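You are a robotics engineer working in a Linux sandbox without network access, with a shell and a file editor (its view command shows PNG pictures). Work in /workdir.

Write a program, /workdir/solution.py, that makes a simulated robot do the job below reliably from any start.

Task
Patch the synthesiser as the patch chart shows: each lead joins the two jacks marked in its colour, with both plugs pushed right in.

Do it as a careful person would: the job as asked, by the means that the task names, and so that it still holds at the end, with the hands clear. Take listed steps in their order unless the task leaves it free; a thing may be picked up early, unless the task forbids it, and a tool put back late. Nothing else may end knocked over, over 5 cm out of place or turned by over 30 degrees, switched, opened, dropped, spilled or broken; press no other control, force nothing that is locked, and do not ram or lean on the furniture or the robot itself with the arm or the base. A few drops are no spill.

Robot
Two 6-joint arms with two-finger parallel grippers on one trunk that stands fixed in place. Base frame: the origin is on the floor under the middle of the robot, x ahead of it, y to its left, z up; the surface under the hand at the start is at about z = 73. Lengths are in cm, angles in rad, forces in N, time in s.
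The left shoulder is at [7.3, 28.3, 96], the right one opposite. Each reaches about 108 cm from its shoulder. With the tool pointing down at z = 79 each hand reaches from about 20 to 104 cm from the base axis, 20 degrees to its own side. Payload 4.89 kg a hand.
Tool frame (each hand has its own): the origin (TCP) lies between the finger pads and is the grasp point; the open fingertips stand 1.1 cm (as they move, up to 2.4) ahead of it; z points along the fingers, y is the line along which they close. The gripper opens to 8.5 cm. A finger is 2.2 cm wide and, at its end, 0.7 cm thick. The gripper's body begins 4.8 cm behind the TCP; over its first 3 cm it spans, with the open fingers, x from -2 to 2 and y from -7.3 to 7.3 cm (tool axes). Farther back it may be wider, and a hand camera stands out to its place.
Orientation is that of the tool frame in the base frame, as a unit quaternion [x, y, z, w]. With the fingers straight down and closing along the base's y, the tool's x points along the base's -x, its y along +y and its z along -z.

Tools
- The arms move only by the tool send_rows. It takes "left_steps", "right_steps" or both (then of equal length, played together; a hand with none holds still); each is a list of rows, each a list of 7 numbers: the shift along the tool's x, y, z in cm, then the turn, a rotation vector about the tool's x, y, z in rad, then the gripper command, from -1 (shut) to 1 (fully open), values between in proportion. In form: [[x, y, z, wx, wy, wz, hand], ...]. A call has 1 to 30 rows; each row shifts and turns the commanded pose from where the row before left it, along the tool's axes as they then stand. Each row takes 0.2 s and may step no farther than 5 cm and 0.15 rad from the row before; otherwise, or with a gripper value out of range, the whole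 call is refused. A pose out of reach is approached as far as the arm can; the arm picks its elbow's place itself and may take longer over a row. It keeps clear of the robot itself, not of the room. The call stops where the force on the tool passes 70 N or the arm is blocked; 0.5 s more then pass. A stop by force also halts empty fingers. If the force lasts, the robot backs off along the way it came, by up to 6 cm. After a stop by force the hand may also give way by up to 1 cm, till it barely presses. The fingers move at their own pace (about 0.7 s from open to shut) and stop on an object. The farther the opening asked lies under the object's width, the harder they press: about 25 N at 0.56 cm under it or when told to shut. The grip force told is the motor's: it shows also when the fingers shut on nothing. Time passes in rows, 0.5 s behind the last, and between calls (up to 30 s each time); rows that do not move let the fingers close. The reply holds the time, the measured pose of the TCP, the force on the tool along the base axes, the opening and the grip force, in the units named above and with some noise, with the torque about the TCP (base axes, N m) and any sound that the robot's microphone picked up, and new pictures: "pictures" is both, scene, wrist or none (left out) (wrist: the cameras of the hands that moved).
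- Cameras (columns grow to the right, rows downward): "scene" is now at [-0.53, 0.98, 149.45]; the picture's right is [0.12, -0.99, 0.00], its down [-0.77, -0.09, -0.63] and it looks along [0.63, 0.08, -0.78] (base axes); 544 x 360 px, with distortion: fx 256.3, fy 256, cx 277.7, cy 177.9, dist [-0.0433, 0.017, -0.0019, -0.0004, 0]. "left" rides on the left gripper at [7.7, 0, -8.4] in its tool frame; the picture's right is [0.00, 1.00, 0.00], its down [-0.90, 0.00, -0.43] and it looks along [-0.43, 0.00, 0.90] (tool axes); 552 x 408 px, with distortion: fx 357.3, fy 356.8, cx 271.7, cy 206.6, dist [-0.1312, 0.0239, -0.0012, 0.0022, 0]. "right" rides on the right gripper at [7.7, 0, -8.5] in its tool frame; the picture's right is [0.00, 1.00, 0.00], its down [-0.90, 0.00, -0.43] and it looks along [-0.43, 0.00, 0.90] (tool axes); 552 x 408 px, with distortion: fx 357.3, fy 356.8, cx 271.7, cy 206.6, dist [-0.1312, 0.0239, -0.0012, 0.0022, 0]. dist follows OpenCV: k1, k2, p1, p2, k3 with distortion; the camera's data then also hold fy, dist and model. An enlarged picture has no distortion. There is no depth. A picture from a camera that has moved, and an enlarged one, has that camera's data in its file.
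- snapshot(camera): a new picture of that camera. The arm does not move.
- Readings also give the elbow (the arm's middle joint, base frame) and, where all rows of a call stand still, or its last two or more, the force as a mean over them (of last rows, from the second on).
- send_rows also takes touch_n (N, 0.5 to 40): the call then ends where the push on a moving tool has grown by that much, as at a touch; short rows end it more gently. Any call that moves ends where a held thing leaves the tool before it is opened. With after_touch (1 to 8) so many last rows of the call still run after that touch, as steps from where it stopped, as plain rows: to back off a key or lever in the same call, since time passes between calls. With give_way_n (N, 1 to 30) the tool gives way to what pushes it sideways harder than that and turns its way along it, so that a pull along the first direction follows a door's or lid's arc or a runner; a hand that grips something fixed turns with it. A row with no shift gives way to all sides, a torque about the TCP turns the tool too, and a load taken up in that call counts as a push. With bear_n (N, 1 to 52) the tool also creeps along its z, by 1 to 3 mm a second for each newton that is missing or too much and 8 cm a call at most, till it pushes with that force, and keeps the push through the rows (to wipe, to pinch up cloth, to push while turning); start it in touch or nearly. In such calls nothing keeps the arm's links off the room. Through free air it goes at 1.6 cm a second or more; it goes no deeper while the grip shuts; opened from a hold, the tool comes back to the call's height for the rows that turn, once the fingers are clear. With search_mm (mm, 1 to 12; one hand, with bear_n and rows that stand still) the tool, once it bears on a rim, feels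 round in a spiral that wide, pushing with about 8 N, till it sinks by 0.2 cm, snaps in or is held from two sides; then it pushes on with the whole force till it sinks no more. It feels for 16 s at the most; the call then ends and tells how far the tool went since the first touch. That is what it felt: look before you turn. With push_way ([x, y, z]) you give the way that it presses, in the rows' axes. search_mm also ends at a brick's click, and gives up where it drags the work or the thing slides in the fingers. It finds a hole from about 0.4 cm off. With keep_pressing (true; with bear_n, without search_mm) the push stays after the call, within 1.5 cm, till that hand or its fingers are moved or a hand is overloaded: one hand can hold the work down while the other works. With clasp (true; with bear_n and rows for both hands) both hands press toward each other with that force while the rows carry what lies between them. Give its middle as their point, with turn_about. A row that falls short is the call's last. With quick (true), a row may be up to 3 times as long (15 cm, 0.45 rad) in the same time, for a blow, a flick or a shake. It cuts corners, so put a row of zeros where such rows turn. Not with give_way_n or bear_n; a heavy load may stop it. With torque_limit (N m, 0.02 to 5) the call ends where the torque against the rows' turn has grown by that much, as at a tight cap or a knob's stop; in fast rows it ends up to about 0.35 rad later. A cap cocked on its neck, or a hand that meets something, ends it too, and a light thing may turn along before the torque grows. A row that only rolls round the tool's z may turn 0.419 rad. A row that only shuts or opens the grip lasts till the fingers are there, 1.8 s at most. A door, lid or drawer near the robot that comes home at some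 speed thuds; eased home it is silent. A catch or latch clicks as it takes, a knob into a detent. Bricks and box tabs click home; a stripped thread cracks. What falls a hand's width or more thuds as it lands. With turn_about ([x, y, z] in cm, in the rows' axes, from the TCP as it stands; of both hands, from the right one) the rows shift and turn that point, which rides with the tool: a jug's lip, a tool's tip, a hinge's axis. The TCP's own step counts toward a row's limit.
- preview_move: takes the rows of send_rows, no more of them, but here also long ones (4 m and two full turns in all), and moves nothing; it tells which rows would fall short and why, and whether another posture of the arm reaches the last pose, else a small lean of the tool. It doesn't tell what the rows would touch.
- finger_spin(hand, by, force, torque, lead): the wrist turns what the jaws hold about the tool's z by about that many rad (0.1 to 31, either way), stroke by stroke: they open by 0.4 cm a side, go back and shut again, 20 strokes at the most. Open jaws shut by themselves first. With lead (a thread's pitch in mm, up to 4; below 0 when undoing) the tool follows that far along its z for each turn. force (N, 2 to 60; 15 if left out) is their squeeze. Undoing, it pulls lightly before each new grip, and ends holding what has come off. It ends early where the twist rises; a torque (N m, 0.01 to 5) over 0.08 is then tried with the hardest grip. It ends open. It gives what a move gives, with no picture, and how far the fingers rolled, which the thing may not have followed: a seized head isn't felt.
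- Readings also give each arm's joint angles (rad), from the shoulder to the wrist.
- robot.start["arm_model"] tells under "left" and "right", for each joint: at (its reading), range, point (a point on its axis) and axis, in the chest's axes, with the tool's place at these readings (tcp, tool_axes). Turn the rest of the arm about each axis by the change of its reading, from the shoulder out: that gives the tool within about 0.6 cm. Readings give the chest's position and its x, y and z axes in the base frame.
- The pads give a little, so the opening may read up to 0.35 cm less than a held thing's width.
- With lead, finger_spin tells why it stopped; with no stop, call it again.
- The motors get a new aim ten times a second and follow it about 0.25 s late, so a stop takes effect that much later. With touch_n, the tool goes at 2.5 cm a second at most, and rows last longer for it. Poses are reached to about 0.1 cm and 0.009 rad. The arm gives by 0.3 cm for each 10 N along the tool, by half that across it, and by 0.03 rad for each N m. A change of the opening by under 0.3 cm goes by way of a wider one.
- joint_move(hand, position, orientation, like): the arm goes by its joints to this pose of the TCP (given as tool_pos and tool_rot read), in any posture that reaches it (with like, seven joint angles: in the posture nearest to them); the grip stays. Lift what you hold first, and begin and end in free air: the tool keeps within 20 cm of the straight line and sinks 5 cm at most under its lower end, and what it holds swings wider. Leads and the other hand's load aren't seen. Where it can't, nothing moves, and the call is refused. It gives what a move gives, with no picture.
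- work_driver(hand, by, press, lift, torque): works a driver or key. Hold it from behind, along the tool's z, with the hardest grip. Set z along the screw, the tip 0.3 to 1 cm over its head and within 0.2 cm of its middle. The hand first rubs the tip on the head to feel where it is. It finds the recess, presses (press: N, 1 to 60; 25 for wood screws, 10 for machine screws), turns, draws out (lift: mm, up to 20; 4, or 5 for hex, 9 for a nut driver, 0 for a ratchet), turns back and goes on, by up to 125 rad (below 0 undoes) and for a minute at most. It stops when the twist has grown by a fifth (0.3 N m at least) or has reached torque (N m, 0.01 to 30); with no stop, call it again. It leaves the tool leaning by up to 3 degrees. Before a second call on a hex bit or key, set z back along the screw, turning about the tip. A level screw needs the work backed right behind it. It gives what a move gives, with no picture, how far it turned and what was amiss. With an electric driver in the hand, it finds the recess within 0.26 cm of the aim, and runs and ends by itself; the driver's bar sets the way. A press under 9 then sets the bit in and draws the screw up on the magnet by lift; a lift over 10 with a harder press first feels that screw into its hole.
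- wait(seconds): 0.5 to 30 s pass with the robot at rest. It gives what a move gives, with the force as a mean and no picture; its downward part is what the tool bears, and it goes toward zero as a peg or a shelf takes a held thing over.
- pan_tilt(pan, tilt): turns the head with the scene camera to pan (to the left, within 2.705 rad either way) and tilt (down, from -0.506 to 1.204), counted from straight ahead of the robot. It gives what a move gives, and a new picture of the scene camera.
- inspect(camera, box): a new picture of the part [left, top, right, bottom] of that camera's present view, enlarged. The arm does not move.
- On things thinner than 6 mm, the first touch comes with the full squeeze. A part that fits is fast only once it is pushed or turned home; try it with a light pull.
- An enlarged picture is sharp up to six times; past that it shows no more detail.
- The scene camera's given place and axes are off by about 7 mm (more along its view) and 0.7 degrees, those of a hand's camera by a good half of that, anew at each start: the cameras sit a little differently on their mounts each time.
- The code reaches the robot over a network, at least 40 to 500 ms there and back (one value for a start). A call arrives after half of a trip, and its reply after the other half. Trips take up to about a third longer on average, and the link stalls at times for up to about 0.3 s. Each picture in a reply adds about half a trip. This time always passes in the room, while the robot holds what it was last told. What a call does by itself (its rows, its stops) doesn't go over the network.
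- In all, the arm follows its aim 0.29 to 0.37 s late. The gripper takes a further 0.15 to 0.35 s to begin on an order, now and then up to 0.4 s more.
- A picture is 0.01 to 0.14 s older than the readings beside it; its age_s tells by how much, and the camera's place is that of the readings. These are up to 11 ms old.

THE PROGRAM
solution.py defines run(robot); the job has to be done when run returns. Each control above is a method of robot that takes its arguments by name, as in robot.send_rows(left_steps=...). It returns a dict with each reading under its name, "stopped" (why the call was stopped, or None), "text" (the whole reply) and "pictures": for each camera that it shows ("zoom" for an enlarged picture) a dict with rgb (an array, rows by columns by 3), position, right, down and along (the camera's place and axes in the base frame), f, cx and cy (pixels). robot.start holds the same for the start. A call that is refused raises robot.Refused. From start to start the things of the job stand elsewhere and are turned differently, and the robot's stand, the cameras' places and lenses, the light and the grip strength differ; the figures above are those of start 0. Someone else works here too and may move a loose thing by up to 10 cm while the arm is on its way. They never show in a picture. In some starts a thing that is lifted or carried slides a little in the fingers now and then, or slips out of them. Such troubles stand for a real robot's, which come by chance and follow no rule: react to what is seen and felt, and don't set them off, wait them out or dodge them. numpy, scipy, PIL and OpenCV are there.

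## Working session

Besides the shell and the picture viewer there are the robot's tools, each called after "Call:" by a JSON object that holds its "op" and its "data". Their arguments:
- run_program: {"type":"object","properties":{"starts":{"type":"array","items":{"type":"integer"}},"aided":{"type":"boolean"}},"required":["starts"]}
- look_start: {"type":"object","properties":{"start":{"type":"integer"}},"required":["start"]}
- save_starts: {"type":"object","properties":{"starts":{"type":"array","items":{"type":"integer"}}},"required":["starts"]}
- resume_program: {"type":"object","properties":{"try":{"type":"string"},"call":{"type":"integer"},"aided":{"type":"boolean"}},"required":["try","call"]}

Start 0 reads:
time_s: 0.0
left_tool_pos: [56.58, 33.44, 106.18]
left_tool_rot: [0.0, 1.0, 0.0, 0.0]
left_force: [-0.5, -0.1, -0.5]
left_torque: [-0.02, 0.02, -0.02]
left_finger_gap: 8.52
left_gripper_force: 0.1
left_joint angles: [-0.096, 0.028, 0.0, 1.751, 1.778, 1.571, -0.096]
left_elbow: [7.5, 41.41, 138.46]
right_tool_pos: [61.02, -20.63, 109.51]
right_tool_rot: [0.0, 1.0, 0.0, 0.0]
right_force: [0.4, 0.2, 0.0]
right_torque: [0.0, -0.01, 0.04]
right_finger_gap: 8.5
right_gripper_force: 0.0
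right_joint angles: [0.141, 0.201, 0.0, 1.47, 1.672, 1.571, 0.141]
right_elbow: [14.25, -40.26, 137.67]
chest position: [0.01, -0.02, 96.01]
chest axes: [[1.0, 0.0, 0.0], [0.0, 1.0, 0.0], [0.0, 0.0, 1.0]]
head pan, tilt: [0.12, 0.888]
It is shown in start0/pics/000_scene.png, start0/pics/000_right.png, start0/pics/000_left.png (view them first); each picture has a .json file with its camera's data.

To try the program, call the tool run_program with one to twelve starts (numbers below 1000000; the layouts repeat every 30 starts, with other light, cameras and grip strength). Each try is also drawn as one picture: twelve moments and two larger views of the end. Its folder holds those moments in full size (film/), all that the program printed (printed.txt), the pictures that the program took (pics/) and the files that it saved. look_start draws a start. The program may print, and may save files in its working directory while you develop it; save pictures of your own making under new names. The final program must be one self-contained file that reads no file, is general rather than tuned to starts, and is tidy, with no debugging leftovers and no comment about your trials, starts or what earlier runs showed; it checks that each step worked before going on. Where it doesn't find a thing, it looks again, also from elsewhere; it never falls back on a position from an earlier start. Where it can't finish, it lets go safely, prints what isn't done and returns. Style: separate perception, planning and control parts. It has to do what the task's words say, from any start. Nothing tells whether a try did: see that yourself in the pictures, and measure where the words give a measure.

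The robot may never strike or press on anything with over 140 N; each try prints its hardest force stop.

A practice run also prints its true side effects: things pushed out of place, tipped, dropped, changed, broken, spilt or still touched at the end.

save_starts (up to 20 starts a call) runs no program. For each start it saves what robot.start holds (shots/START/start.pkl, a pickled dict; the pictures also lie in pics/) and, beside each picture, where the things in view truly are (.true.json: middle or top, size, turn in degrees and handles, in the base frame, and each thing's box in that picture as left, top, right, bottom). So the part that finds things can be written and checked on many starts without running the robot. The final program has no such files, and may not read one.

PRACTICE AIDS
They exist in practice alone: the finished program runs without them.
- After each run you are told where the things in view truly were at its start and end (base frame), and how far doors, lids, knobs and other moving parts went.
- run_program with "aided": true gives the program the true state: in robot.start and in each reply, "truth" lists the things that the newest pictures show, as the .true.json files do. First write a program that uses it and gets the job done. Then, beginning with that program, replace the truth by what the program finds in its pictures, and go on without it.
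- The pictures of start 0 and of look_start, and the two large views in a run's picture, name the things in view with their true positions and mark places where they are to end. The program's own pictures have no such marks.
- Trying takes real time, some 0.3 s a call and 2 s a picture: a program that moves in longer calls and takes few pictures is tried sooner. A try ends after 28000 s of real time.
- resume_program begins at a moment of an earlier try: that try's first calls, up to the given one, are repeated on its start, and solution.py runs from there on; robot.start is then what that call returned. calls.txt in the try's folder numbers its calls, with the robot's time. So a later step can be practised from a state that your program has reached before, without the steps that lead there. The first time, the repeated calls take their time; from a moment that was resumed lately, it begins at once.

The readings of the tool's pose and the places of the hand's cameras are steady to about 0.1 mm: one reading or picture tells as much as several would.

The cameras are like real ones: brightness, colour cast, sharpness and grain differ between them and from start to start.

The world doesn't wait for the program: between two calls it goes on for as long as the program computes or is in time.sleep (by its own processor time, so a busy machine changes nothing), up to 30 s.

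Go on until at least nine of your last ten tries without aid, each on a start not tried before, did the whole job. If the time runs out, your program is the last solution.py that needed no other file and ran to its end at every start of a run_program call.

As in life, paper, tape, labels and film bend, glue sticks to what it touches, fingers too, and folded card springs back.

```bash
cd /workdir; ls -laR . | head -50; cat start0/pics/*.json; nproc; python3 -c "import cv2, scipy, numpy; print(cv2.__version__, scipy.__version__, numpy.__version__)"
```

```text
.:
total 16
drwxr-xr-x  4 agent agent 4096 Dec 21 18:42 .
drwxr-xr-x 22 root  root  4096 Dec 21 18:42 ..
drwxr-xr-x  2 agent agent 4096 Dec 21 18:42 pics
drwxr-xr-x  3 agent agent 4096 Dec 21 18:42 start0

./pics:
total 8
drwxr-xr-x 2 agent agent 4096 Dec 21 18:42 .
drwxr-xr-x 4 agent agent 4096 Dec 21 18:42 ..

./start0:
total 12
drwxr-xr-x 3 agent agent 4096 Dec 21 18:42 .
drwxr-xr-x 4 agent agent 4096 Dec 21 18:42 ..
drwxr-xr-x 2 agent agent 4096 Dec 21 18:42 pics

./start0/pics:
total 848
drwxr-xr-x 2 agent agent   4096 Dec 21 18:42 .
drwxr-xr-x 3 agent agent   4096 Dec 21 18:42 ..
-rw-r--r-- 1 agent agent    274 Jan  1  1970 000_left.json
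-rw-r--r-- 1 agent agent 284070 Jan  1  1970 000_left.png
-rw-r--r-- 1 agent agent    272 Jan  1  1970 000_right.json
-rw-r--r-- 1 agent agent 282242 Jan  1  1970 000_right.png
-rw-r--r-- 1 agent agent    273 Jan  1  1970 000_scene.json
-rw-r--r-- 1 agent agent 278086 Jan  1  1970 000_scene.png
{"position": [48.87, 33.39, 114.54], "right": [0.0015, 1.0, -0.0006], "down": [0.9022, -0.0011, 0.4314], "along": [0.4314, -0.0012, -0.9022], "f": 357.3, "cx": 271.7, "cy": 206.6, "fy": 356.8, "dist": [-0.1312, 0.0239, -0.0012, 0.0022, 0], "model": "radial", "age_s": 0.025}{"position": [53.29, -20.59, 117.89], "right": [0.0016, 1.0, -0.0], "down": [0.9023, -0.0014, 0.4312], "along": [0.4312, -0.0007, -0.9023], "f": 357.3, "cx": 271.7, "cy": 206.6, "fy": 356.8, "dist": [-0.1312, 0.0239, -0.0012, 0.0022, 0], "model": "radial", "age_s": 0.042}{"position": [-0.53, 0.98, 149.45], "right": [0.1205, -0.9927, 0.0], "down": [-0.7706, -0.0936, -0.6304], "along": [0.6259, 0.076, -0.7762], "f": 256.3, "cx": 277.7, "cy": 177.9, "fy": 256.0, "dist": [-0.0433, 0.017, -0.0019, -0.0004, 0], "model": "radial", "age_s": 0.027}2
4.12.0 1.16.1 2.3.5
```

View /workdir/start0/pics/000_scene.png

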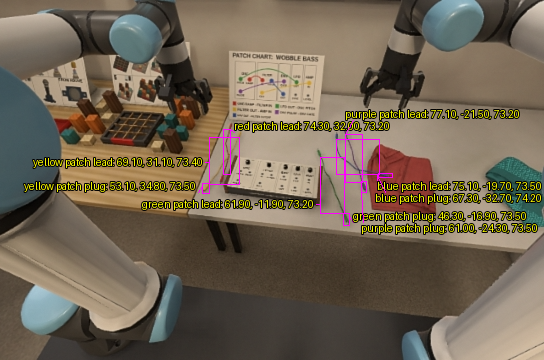

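View /workdir/start0/pics/000_right.png

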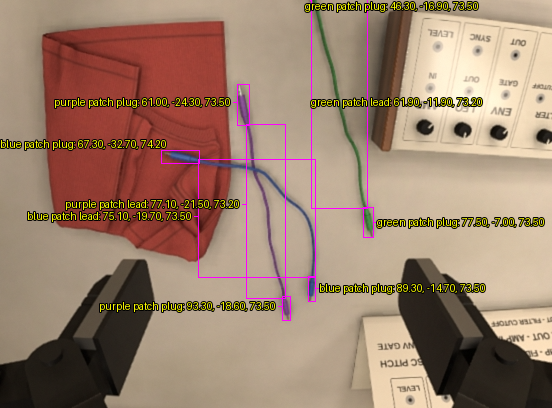

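View /workdir/start0/pics/000_left.png

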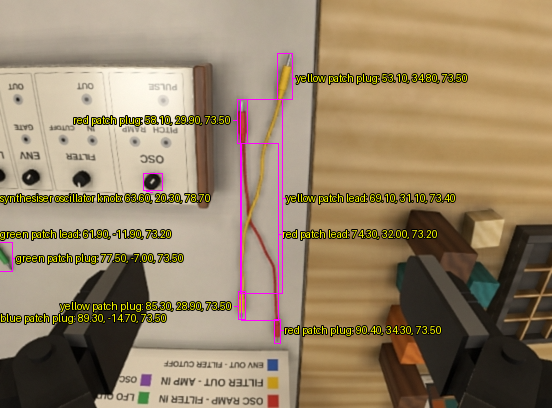

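Call:
{"op": "save_starts", "data": {"starts": [0,1,2,3,4,5,6,7,8,9,10,11,12,13,14,15,16,17,18,19]}}

```text
shots/0: start.pkl, pics/000_scene.true.json, pics/000_right.true.json, pics/000_left.true.json
shots/1: start.pkl, pics/000_scene.true.json, pics/000_right.true.json, pics/000_left.true.json
shots/2: start.pkl, pics/000_scene.true.json, pics/000_right.true.json, pics/000_left.true.json
shots/3: start.pkl, pics/000_scene.true.json, pics/000_right.true.json, pics/000_left.true.json
shots/4: start.pkl, pics/000_scene.true.json, pics/000_right.true.json, pics/000_left.true.json
shots/5: start.pkl, pics/000_scene.true.json, pics/000_right.true.json, pics/000_left.true.json
shots/6: start.pkl, pics/000_scene.true.json, pics/000_right.true.json, pics/000_left.true.json
shots/7: start.pkl, pics/000_scene.true.json, pics/000_right.true.json, pics/000_left.true.json
shots/8: start.pkl, pics/000_scene.true.json, pics/000_right.true.json, pics/000_left.true.json
shots/9: start.pkl, pics/000_scene.true.json, pics/000_right.true.json, pics/000_left.true.json
shots/10: start.pkl, pics/000_scene.true.json, pics/000_right.true.json, pics/000_left.true.json
shots/11: start.pkl, pics/000_scene.true.json, pics/000_right.true.json, pics/000_left.true.json
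shots/12: start.pkl, pics/000_scene.true.json, pics/000_right.true.json, pics/000_left.true.json
shots/13: start.pkl, pics/000_scene.true.json, pics/000_right.true.json, pics/000_left.true.json
shots/14: start.pkl, pics/000_scene.true.json, pics/000_right.true.json, pics/000_left.true.json
shots/15: start.pkl, pics/000_scene.true.json, pics/000_right.true.json, pics/000_left.true.json
shots/16: start.pkl, pics/000_scene.true.json, pics/000_right.true.json, pics/000_left.true.json
shots/17: start.pkl, pics/000_scene.true.json, pics/000_right.true.json, pics/000_left.true.json
shots/18: start.pkl, pics/000_scene.true.json, pics/000_right.true.json, pics/000_left.true.json
shots/19: start.pkl, pics/000_scene.true.json, pics/000_right.true.json, pics/000_left.true.json
```

```bash
cd /workdir; ls shots/0 shots/0/pics; cat shots/0/pics/*.true.json; python3 -c "
import pickle
d=pickle.load(open('shots/0/start.pkl','rb'))
for k,v in d.items():
    if k=='pictures':
        for c,p in v.items(): print(c,{a:(b.shape if hasattr(b,'shape') and b.ndim==3 else b) for a,b in p.items()})
    else: print(k,repr(v))
"
```

```text
shots/0:
pics
start.pkl

shots/0/pics:
000_left.json
000_left.png
000_left.true.json
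000_right.json
000_right.png
000_right.true.json
000_scene.json
000_scene.png
000_scene.true.json
{"time_s": 0.0, "things": [{"name": "red patch lead", "centre": [74.3, 32.0, 73.2], "corners": [[60.4, 30.0, 73.5], [60.4, 30.0, 73.5], [88.1, 34.2, 73.5], [88.1, 34.2, 73.5]], "top_z": 73.5, "box": [241, 143, 278, 320]}, {"name": "red patch plug", "centre": [58.1, 29.9, 73.5], "size": [1.0, 1.0, 5.0], "yaw": 93.0, "tilt": 90, "foot_top_z": [73.0, 74.0], "box": [237, 99, 247, 143]}, {"name": "red patch plug", "centre": [90.4, 34.3, 73.5], "size": [1.0, 1.0, 5.0], "yaw": -122.0, "tilt": 90, "foot_top_z": [73.0, 74.0], "box": [274, 319, 280, 343]}, {"name": "yellow patch lead", "centre": [69.1, 31.1, 73.4], "corners": [[55.4, 34.3, 73.5], [83.0, 29.1, 73.5], [83.0, 29.1, 73.5], [55.4, 34.3, 73.5]], "top_z": 73.7, "box": [240, 99, 282, 293]}, {"name": "yellow patch plug", "centre": [53.1, 34.8, 73.5], "size": [1.0, 1.0, 5.0], "yaw": -103.0, "tilt": 90, "foot_top_z": [72.8, 74.2], "box": [277, 53, 292, 99]}, {"name": "yellow patch plug", "centre": [85.3, 28.9, 73.5], "size": [1.0, 1.0, 5.0], "yaw": 87.0, "tilt": 90, "foot_top_z": [72.8, 74.1], "box": [238, 291, 245, 319]}, {"name": "blue patch lead", "centre": [75.1, -19.7, 73.5], "corners": [[67.8, -30.5, 74.3], [67.8, -30.5, 74.3], [87.0, -14.6, 73.5], [87.0, -14.6, 73.5]], "top_z": 74.3}, {"name": "blue patch plug", "centre": [67.3, -32.7, 74.2], "size": [1.0, 1.0, 5.0], "yaw": 27.0, "tilt": 88, "foot_top_z": [73.6, 74.9]}, {"name": "blue patch plug", "centre": [89.3, -14.7, 73.5], "size": [1.0, 1.0, 5.0], "yaw": 89.0, "tilt": 90, "foot_top_z": [72.9, 74.0], "box": [-15, 303, -7, 325]}, {"name": "green patch lead", "centre": [61.9, -11.9, 73.2], "corners": [[48.5, -16.2, 73.5], [48.5, -16.2, 73.5], [75.3, -7.7, 73.5], [75.3,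 -7.7, 73.5]], "top_z": 73.5, "box": [-18, 221, -6, 244]}, {"name": "green patch plug", "centre": [46.3, -16.9, 73.5], "size": [1.0, 1.0, 5.0], "yaw": 109.0, "tilt": 90, "foot_top_z": [73.0, 74.0]}, {"name": "green patch plug", "centre": [77.5, -7.0, 73.5], "size": [1.0, 1.0, 5.0], "yaw": -75.0, "tilt": 90, "foot_top_z": [73.0, 74.0], "box": [-9, 242, 12, 271]}, {"name": "purple patch lead", "centre": [77.1, -21.5, 73.2], "corners": [[63.3, -23.9, 73.5], [63.3, -23.9, 73.5], [91.0, -19.0, 73.5], [91.0, -19.0, 73.5]], "top_z": 73.5}, {"name": "purple patch plug", "centre": [61.0, -24.3, 73.5], "size": [1.0, 1.0, 5.0], "yaw": -83.0, "tilt": 90, "foot_top_z": [73.0, 74.0]}, {"name": "purple patch plug", "centre": [93.3, -18.6, 73.5], "size": [1.0, 1.0, 5.0], "yaw": 102.0, "tilt": 90, "foot_top_z": [73.0, 74.0]}, {"name": "synthesiser oscillator knob", "centre": [63.6, 20.3, 78.7], "handles": [[63.6, 20.3, 78.8]], "moves": "turns", "axis": [0.0, 0.0, -1.0], "pivot": [63.6, 20.3, 78.0], "now": 0.0, "shut_open": [0.0, 280.0], "box": [143, 173, 162, 190]}]}{"time_s": 0.0, "things": [{"name": "red patch lead", "centre": [74.3, 32.0, 73.2], "corners": [[60.4, 30.0, 73.5], [60.4, 30.0, 73.5], [88.1, 34.2, 73.5], [88.1, 34.2, 73.5]], "top_z": 73.5}, {"name": "red patch plug", "centre": [58.1, 29.9, 73.5], "size": [1.0, 1.0, 5.0], "yaw": 93.0, "tilt": 90, "foot_top_z": [73.0, 74.0]}, {"name": "red patch plug", "centre": [90.4, 34.3, 73.5], "size": [1.0, 1.0, 5.0], "yaw": -122.0, "tilt": 90, "foot_top_z": [73.0, 74.0]}, {"name": "yellow patch lead", "centre": [69.1, 31.1, 73.4], "corners": [[55.4, 34.3, 73.5], [83.0, 29.1, 73.5], [83.0, 29.1, 73.5], [55.4, 34.3, 73.5]], "top_z": 73.7}, {"name": "yellow patch plug", "centre": [53.1, 34.8, 73.5], "size": [1.0, 1.0, 5.0], "yaw": -103.0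, "tilt": 90, "foot_top_z": [72.8, 74.2]}, {"name": "yellow patch plug", "centre": [85.3, 28.9, 73.5], "size": [1.0, 1.0, 5.0], "yaw": 87.0, "tilt": 90, "foot_top_z": [72.8, 74.1]}, {"name": "blue patch lead", "centre": [75.1, -19.7, 73.5], "corners": [[67.8, -30.5, 74.3], [67.8, -30.5, 74.3], [87.0, -14.6, 73.5], [87.0, -14.6, 73.5]], "top_z": 74.3, "box": [198, 159, 315, 277]}, {"name": "blue patch plug", "centre": [67.3, -32.7, 74.2], "size": [1.0, 1.0, 5.0], "yaw": 27.0, "tilt": 88, "foot_top_z": [73.6, 74.9], "box": [161, 150, 199, 163]}, {"name": "blue patch plug", "centre": [89.3, -14.7, 73.5], "size": [1.0, 1.0, 5.0], "yaw": 89.0, "tilt": 90, "foot_top_z": [72.9, 74.0], "box": [308, 276, 315, 301]}, {"name": "green patch lead", "centre": [61.9, -11.9, 73.2], "corners": [[48.5, -16.2, 73.5], [48.5, -16.2, 73.5], [75.3, -7.7, 73.5], [75.3, -7.7, 73.5]], "top_z": 73.5, "box": [311, -7, 367, 208]}, {"name": "green patch plug", "centre": [46.3, -16.9, 73.5], "size": [1.0, 1.0, 5.0], "yaw": 109.0, "tilt": 90, "foot_top_z": [73.0, 74.0], "box": [305, -19, 316, -5]}, {"name": "green patch plug", "centre": [77.5, -7.0, 73.5], "size": [1.0, 1.0, 5.0], "yaw": -75.0, "tilt": 90, "foot_top_z": [73.0, 74.0], "box": [363, 207, 373, 237]}, {"name": "purple patch lead", "centre": [77.1, -21.5, 73.2], "corners": [[63.3, -23.9, 73.5], [63.3, -23.9, 73.5], [91.0, -19.0, 73.5], [91.0, -19.0, 73.5]], "top_z": 73.5, "box": [246, 124, 285, 298]}, {"name": "purple patch plug", "centre": [61.0, -24.3, 73.5], "size": [1.0, 1.0, 5.0], "yaw": -83.0, "tilt": 90, "foot_top_z": [73.0, 74.0], "box": [237, 84, 249, 125]}, {"name": "purple patch plug", "centre": [93.3, -18.6, 73.5], "size": [1.0, 1.0, 5.0], "yaw": 102.0, "tilt": 90, "foot_top_z": [73.0, 74.0], "box": [282, 296, 290, 320]}, {"name":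 "synthesiser oscillator knob", "centre": [63.6, 20.3, 78.7], "handles": [[63.6, 20.3, 78.8]], "moves": "turns", "axis": [0.0, 0.0, -1.0], "pivot": [63.6, 20.3, 78.0], "now": 0.0, "shut_open": [0.0, 280.0]}]}{"time_s": 0.0, "things": [{"name": "red patch lead", "centre": [74.3, 32.0, 73.2], "corners": [[60.4, 30.0, 73.5], [60.4, 30.0, 73.5], [88.1, 34.2, 73.5], [88.1, 34.2, 73.5]], "top_z": 73.5, "box": [223, 129, 230, 174]}, {"name": "red patch plug", "centre": [58.1, 29.9, 73.5], "size": [1.0, 1.0, 5.0], "yaw": 93.0, "tilt": 90, "foot_top_z": [73.0, 74.0]}, {"name": "red patch plug", "centre": [90.4, 34.3, 73.5], "size": [1.0, 1.0, 5.0], "yaw": -122.0, "tilt": 90, "foot_top_z": [73.0, 74.0]}, {"name": "yellow patch lead", "centre": [69.1, 31.1, 73.4], "corners": [[55.4, 34.3, 73.5], [83.0, 29.1, 73.5], [83.0, 29.1, 73.5], [55.4, 34.3, 73.5]], "top_z": 73.7, "box": [209, 137, 239, 184]}, {"name": "yellow patch plug", "centre": [53.1, 34.8, 73.5], "size": [1.0, 1.0, 5.0], "yaw": -103.0, "tilt": 90, "foot_top_z": [72.8, 74.2], "box": [202, 183, 209, 193]}, {"name": "yellow patch plug", "centre": [85.3, 28.9, 73.5], "size": [1.0, 1.0, 5.0], "yaw": 87.0, "tilt": 90, "foot_top_z": [72.8, 74.1]}, {"name": "blue patch lead", "centre": [75.1, -19.7, 73.5], "corners": [[67.8, -30.5, 74.3], [67.8, -30.5, 74.3], [87.0, -14.6, 73.5], [87.0, -14.6, 73.5]], "top_z": 74.3, "box": [336, 139, 379, 174]}, {"name": "blue patch plug", "centre": [67.3, -32.7, 74.2], "size": [1.0, 1.0, 5.0], "yaw": 27.0, "tilt": 88, "foot_top_z": [73.6, 74.9], "box": [378, 173, 392, 177]}, {"name": "blue patch plug", "centre": [89.3, -14.7, 73.5], "size": [1.0, 1.0, 5.0], "yaw": 89.0, "tilt": 90, "foot_top_z": [72.9, 74.0]}, {"name": "green patch lead", "centre": [61.9, -11.9, 73.2], "corners": [[48.5, -16.2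, 73.5], [48.5, -16.2, 73.5], [75.3, -7.7, 73.5], [75.3, -7.7, 73.5]], "top_z": 73.5, "box": [320, 157, 344, 213]}, {"name": "green patch plug", "centre": [46.3, -16.9, 73.5], "size": [1.0, 1.0, 5.0], "yaw": 109.0, "tilt": 90, "foot_top_z": [73.0, 74.0], "box": [343, 213, 349, 225]}, {"name": "green patch plug", "centre": [77.5, -7.0, 73.5], "size": [1.0, 1.0, 5.0], "yaw": -75.0, "tilt": 90, "foot_top_z": [73.0, 74.0]}, {"name": "purple patch lead", "centre": [77.1, -21.5, 73.2], "corners": [[63.3, -23.9, 73.5], [63.3, -23.9, 73.5], [91.0, -19.0, 73.5], [91.0, -19.0, 73.5]], "top_z": 73.5, "box": [345, 134, 362, 182]}, {"name": "purple patch plug", "centre": [61.0, -24.3, 73.5], "size": [1.0, 1.0, 5.0], "yaw": -83.0, "tilt": 90, "foot_top_z": [73.0, 74.0], "box": [361, 181, 366, 192]}, {"name": "purple patch plug", "centre": [93.3, -18.6, 73.5], "size": [1.0, 1.0, 5.0], "yaw": 102.0, "tilt": 90, "foot_top_z": [73.0, 74.0]}, {"name": "synthesiser oscillator knob", "centre": [63.6, 20.3, 78.7], "handles": [[63.6, 20.3, 78.8]], "moves": "turns", "axis": [0.0, 0.0, -1.0], "pivot": [63.6, 20.3, 78.0], "now": 0.0, "shut_open": [0.0, 280.0]}]}stopped None
text 'time_s: 0.0\nleft_tool_pos: [56.58, 33.44, 106.18]\nleft_tool_rot: [0.0, 1.0, 0.0, 0.0]\nleft_force: [-0.5, -0.1, -0.5]\nleft_torque: [-0.02, 0.02, -0.02]\nleft_finger_gap: 8.52\nleft_gripper_force: 0.1\nleft_joint angles: [-0.096, 0.028, 0.0, 1.751, 1.778, 1.571, -0.096]\nleft_elbow: [7.5, 41.41, 138.46]\nright_tool_pos: [61.02, -20.63, 109.51]\nright_tool_rot: [0.0, 1.0, 0.0, 0.0]\nright_force: [0.4, 0.2, 0.0]\nright_torque: [0.0, -0.01, 0.04]\nright_finger_gap: 8.5\nright_gripper_force: 0.0\nright_joint angles: [0.141, 0.201, 0.0, 1.47, 1.672, 1.571, 0.141]\nright_elbow: [14.25, -40.26, 137.67]\nchest position: [0.01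, -0.02, 96.01]\nchest axes: [[1.0, 0.0, 0.0], [0.0, 1.0, 0.0], [0.0, 0.0, 1.0]]\nhead pan, tilt: [0.12, 0.888]'
time_s 0.0
left_tool_pos [56.58, 33.44, 106.18]
left_tool_rot [0.0, 1.0, 0.0, 0.0]
left_force [-0.5, -0.1, -0.5]
left_torque [-0.02, 0.02, -0.02]
left_finger_gap 8.52
left_gripper_force 0.1
left_joint angles [-0.096, 0.028, 0.0, 1.751, 1.778, 1.571, -0.096]
left_elbow [7.5, 41.41, 138.46]
right_tool_pos [61.02, -20.63, 109.51]
right_tool_rot [0.0, 1.0, 0.0, 0.0]
right_force [0.4, 0.2, 0.0]
right_torque [0.0, -0.01, 0.04]
right_finger_gap 8.5
right_gripper_force 0.0
right_joint angles [0.141, 0.201, 0.0, 1.47, 1.672, 1.571, 0.141]
right_elbow [14.25, -40.26, 137.67]
chest position [0.01, -0.02, 96.01]
chest axes [[1.0, 0.0, 0.0], [0.0, 1.0, 0.0], [0.0, 0.0, 1.0]]
head pan, tilt [0.12, 0.888]
scene {'position': array([ -0.53,   0.98, 149.45]), 'right': array([ 0.1205, -0.9927,  0.    ]), 'down': array([-0.7706, -0.0936, -0.6304]), 'along': array([ 0.6259,  0.076 , -0.7762]), 'f': 256.3, 'cx': 277.7, 'cy': 177.9, 'fy': 256.0, 'dist': array([-0.0433,  0.017 , -0.0019, -0.0004,  0.    ]), 'model': 'radial', 'age_s': 0.027, 'rgb': (360, 544, 3)}
right {'position': array([ 53.29, -20.59, 117.89]), 'right': array([ 0.0016,  1.    , -0.    ]), 'down': array([ 0.9023, -0.0014,  0.4312]), 'along': array([ 4.312e-01, -7.000e-04, -9.023e-01]), 'f': 357.3, 'cx': 271.7, 'cy': 206.6, 'fy': 356.8, 'dist': array([-0.1312,  0.0239, -0.0012,  0.0022,  0.    ]), 'model': 'radial', 'age_s': 0.042, 'rgb': (408, 552, 3)}
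left {'position': array([ 48.87,  33.39, 114.54]), 'right': array([ 1.5e-03,  1.0e+00, -6.0e-04]), 'down': array([ 0.9022, -0.0011,  0.4314]), 'along': array([ 0.4314, -0.0012, -0.9022]), 'f': 357.3, 'cx': 271.7, 'cy': 206.6, 'fy': 356.8, 'dist': array([-0.1312,  0.0239, -0.0012,  0.0022,  0.    ]), 'model': 'radial', 'age_s': 0.025, 'rgb': (408, 552, 3)}
arm_model {'left': {'at': [-0.09652, 0.02758, 0.0, 1.75109, 1.77867, 1.57045, -0.09652], 'range': [[-2.96706, 2.96706], [-1.65806, 1.95477], [0.0, 0.0], [0.03491, 2.86234], [-1.15192, 4.76475], [-2.96706, 2.96706], [-3.05433, 3.05433]], 'point': [[6.0, 42.0, 0.0], [7.33, 28.26, 0.0], [7.33, 28.26, 0.0], [7.24, 41.42, 42.48], [45.41, 45.11, 34.39], [46.64, 32.47, 34.39], [56.59, 33.43, 24.39]], 'axis': [[0.0, 0.0, -1.0], [-0.0964, 0.9953, 0.0], [0.0, 0.0, 0.0], [-0.0964, 0.9953, 0.0], [0.0964, -0.9953, 0.0], [0.9953, 0.0964, 0.0], [-0.0001, 0.0003, 1.0]], 'slides': [False, False, False, False, False, False, False], 'tcp': [56.59, 33.43, 10.19], 'tool_axes': [[-1.0, -0.0001, -0.0001], [-0.0001, 1.0, -0.0003], [0.0001, -0.0003, -1.0]]}, 'right': {'at': [0.14155, 0.20124, 0.0, 1.47009, 1.6715, 1.5708, 0.14155], 'range': [[-2.96706, 2.96706], [-1.65806, 1.95477], [0.0, 0.0], [0.03491, 2.86234], [-1.15192, 4.76475], [-2.96706, 2.96706], [-3.05433, 3.05433]], 'point': [[6.0, -42.0, 0.0], [4.05, -28.34, 0.0], [4.05, -28.34, 0.0], [14.31, -40.11, 41.64], [52.93, -34.61, 37.7], [51.13, -22.04, 37.7], [61.03, -20.62, 27.7]], 'axis': [[0.0, 0.0, 1.0], [-0.141, 0.99, 0.0], [0.0, 0.0, 0.0], [-0.141, 0.99, 0.0], [0.141, -0.99, 0.0], [-0.99, -0.141, 0.0], [0.0, 0.0, -1.0]], 'slides': [False, False, False, False, False, False, False], 'tcp': [61.04, -20.62, 13.5], 'tool_axes': [[-1.0, 0.0, 0.0], [0.0, 1.0, 0.0], [0.0, 0.0, -1.0]]}}
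```

Call:
{"op": "save_starts", "data": {"starts": [20,21,22,23,24,25,26,27,28,29]}}

```text
shots/20: start.pkl, pics/000_scene.true.json, pics/000_right.true.json, pics/000_left.true.json
shots/21: start.pkl, pics/000_scene.true.json, pics/000_right.true.json, pics/000_left.true.json
shots/22: start.pkl, pics/000_scene.true.json, pics/000_right.true.json, pics/000_left.true.json
shots/23: start.pkl, pics/000_scene.true.json, pics/000_right.true.json, pics/000_left.true.json
shots/24: start.pkl, pics/000_scene.true.json, pics/000_right.true.json, pics/000_left.true.json
shots/25: start.pkl, pics/000_scene.true.json, pics/000_right.true.json, pics/000_left.true.json
shots/26: start.pkl, pics/000_scene.true.json, pics/000_right.true.json, pics/000_left.true.json
shots/27: start.pkl, pics/000_scene.true.json, pics/000_right.true.json, pics/000_left.true.json
shots/28: start.pkl, pics/000_scene.true.json, pics/000_right.true.json, pics/000_left.true.json
shots/29: start.pkl, pics/000_scene.true.json, pics/000_right.true.json, pics/000_left.true.json
```

```bash
cd /workdir; mkdir -p v; python3 -c "
import pickle, numpy as np, cv2
ims=[]
for s in range(30):
    d=pickle.load(open(f'shots/{s}/start.pkl','rb'))
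    im=d['pictures']['scene']['rgb'].copy()
    cv2.putText(im,str(s),(5,350),0,1,(255,255,0),2)
    ims.append(cv2.resize(im,(544,360)))
    print(s,d['pictures']['scene']['rgb'].shape,d['pictures']['left']['rgb'].shape,d['left_tool_pos'],d['right_tool_pos'],d['chest position'],d['head pan, tilt'],d['pictures']['scene']['position'], d['pictures']['left']['f'])
for k in range(3):
    sub=ims[k*12:k*12+12]
    while len(sub)<12: sub.append(ims[0]*0)
    cv2.imwrite(f'v/sc{k}.png',np.vstack([np.hstack(sub[i*3:i*3+3]) for i in range(4)])[:,:,::-1])
"
```

```text
0 (360, 544, 3) (408, 552, 3) [56.58, 33.44, 106.18] [61.02, -20.63, 109.51] [0.01, -0.02, 96.01] [0.12, 0.888] [ -0.53   0.98 149.45] 357.3
1 (360, 544, 3) (408, 552, 3) [54.5, 13.08, 107.5] [61.86, -39.2, 104.52] [0.02, 0.01, 96.01] [-0.246, 0.888] [ -0.72  -1.98 149.46] 357.3
2 (360, 544, 3) (408, 552, 3) [68.69, 23.32, 101.96] [57.18, -28.98, 101.58] [0.0, 0.0, 95.99] [-0.131, 0.909] [ -0.67  -1.05 149.28] 357.3
3 (360, 544, 3) (408, 552, 3) [60.71, 17.72, 105.99] [59.97, -28.29, 101.01] [0.02, -0.0, 96.0] [-0.065, 0.845] [ -0.23  -0.53 149.82] 357.3
4 (360, 544, 3) (408, 552, 3) [67.5, 16.34, 100.31] [62.53, -30.53, 101.88] [0.01, -0.0, 95.99] [-0.044, 0.799] [ 3.000e-02 -3.700e-01  1.502e+02] 357.3
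5 (360, 544, 3) (408, 552, 3) [67.11, 23.79, 101.09] [59.28, -23.38, 103.22] [0.01, -0.01, 95.99] [0.009, 0.915] [-6.3000e-01  7.0000e-02  1.4925e+02] 357.3
6 (360, 544, 3) (408, 552, 3) [68.56, 26.4, 100.95] [68.64, -38.41, 105.53] [-0.01, -0.0, 96.0] [-0.005, 0.878] [-4.0000e-01 -3.0000e-02  1.4955e+02] 357.3
7 (360, 544, 3) (408, 552, 3) [57.36, 31.56, 106.66] [65.48, -26.1, 106.11] [-0.01, 0.03, 96.0] [0.072, 0.84] [ -0.21   0.61 149.85] 357.3
8 (360, 544, 3) (408, 552, 3) [71.62, 31.32, 100.0] [53.59, -30.35, 106.12] [0.01, 0.02, 96.0] [0.206, 0.695] [  0.36   1.86 151.14] 357.3
9 (360, 544, 3) (408, 552, 3) [61.77, 18.65, 105.91] [66.15, -30.58, 107.22] [-0.0, 0.01, 96.0] [0.143, 0.944] [ -0.9    1.11 149.01] 357.3
10 (360, 544, 3) (408, 552, 3) [60.92, 31.03, 101.87] [60.41, -23.99, 102.5] [0.02, -0.0, 95.99] [-0.063, 0.857] [ -0.3   -0.52 149.71] 357.3
11 (360, 544, 3) (408, 552, 3) [65.46, 27.85, 106.06] [68.07, -29.16, 100.04] [0.0, -0.0, 95.99] [0.047, 0.852] [ -0.27   0.4  149.76] 357.3
12 (360, 544, 3) (408, 552, 3) [55.41, 8.51, 99.42] [61.3, -45.86, 106.76] [-0.0, -0.01, 96.0] [-0.04, 0.902] [ -0.57  -0.32 149.34] 357.3
13 (360, 544, 3) (408, 552, 3) [50.13, 25.08, 108.75] [64.25, -22.61, 106.01] [-0.01, 0.0, 96.0] [-0.073, 0.887] [ -0.48  -0.59 149.47] 357.3
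14 (360, 544, 3) (408, 552, 3) [59.79, 12.39, 101.73] [68.13, -35.61, 99.25] [0.0, -0.02, 96.0] [-0.162, 0.862] [ -0.42  -1.34 149.67] 357.3
15 (360, 544, 3) (408, 552, 3) [59.89, 20.48, 100.31] [61.23, -36.28, 103.98] [-0.02, 0.01, 95.99] [-0.124, 0.827] [ -0.19  -1.06 149.96] 357.3
16 (360, 544, 3) (408, 552, 3) [56.5, 24.89, 101.97] [56.43, -21.14, 107.63] [-0.0, 0.01, 96.01] [0.11, 0.941] [ -0.84   0.86 149.04] 357.3
17 (360, 544, 3) (408, 552, 3) [55.56, 24.21, 105.88] [53.86, -15.56, 108.29] [0.02, -0.01, 96.0] [0.021, 0.927] [ -0.71   0.17 149.15] 357.3
18 (360, 544, 3) (408, 552, 3) [58.33, 35.05, 105.34] [61.21, -13.71, 106.37] [0.01, 0.0, 96.01] [0.164, 0.864] [ -0.43   1.35 149.66] 357.3
19 (360, 544, 3) (408, 552, 3) [51.06, 23.12, 108.21] [57.42, -18.93, 106.59] [0.0, 0.01, 96.0] [0.127, 0.904] [ -0.63   1.03 149.34] 357.3
20 (360, 544, 3) (408, 552, 3) [59.99, 19.2, 108.4] [55.16, -32.17, 100.56] [-0.0, 0.01, 96.01] [-0.138, 0.977] [ -1.11  -1.05 148.75] 357.3
21 (360, 544, 3) (408, 552, 3) [54.77, 11.84, 106.24] [51.75, -35.32, 106.81] [-0.02, 0.01, 95.98] [-0.007, 0.871] [-3.7000e-01 -6.0000e-02  1.4959e+02] 357.3
22 (360, 544, 3) (408, 552, 3) [60.39, 30.35, 102.72] [64.5, -27.87, 105.07] [0.0, 0.01, 96.01] [0.04, 0.862] [ -0.32   0.34 149.67] 357.3
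23 (360, 544, 3) (408, 552, 3) [60.53, 21.66, 100.26] [63.6, -33.75, 108.4] [0.01, 0.01, 96.0] [0.122, 0.881] [ -0.49   1.01 149.52] 357.3
24 (360, 544, 3) (408, 552, 3) [58.58, 17.91, 103.06] [64.01, -31.0, 108.41] [-0.02, -0.01, 95.99] [-0.056, 0.883] [ -0.36  -0.47 149.38] 357.3
25 (360, 544, 3) (408, 552, 3) [54.3, 13.9, 104.76] [61.49, -26.32, 107.55] [0.0, -0.01, 96.0] [-0.154, 0.85] [ -0.35  -1.27 149.78] 357.3
26 (360, 544, 3) (408, 552, 3) [53.16, 17.79, 100.19] [64.88, -40.01, 100.21] [0.02, 0.02, 96.0] [0.028, 0.85] [ -0.24   0.24 149.78] 357.3
27 (360, 544, 3) (408, 552, 3) [63.28, 13.4, 103.74] [59.15, -28.62, 103.58] [0.0, 0.01, 96.0] [-0.225, 0.92] [ -0.85  -1.77 149.21] 357.3
28 (360, 544, 3) (408, 552, 3) [53.59, 30.89, 109.43] [63.28, -24.92, 109.31] [-0.01, -0.01, 96.0] [0.056, 0.904] [ -0.58   0.45 149.33] 357.3
29 (360, 544, 3) (408, 552, 3) [62.95, 29.91, 108.14] [69.96, -29.89, 100.66] [0.0, 0.02, 96.0] [0.108, 0.85] [ -0.29   0.91 149.79] 357.3
```

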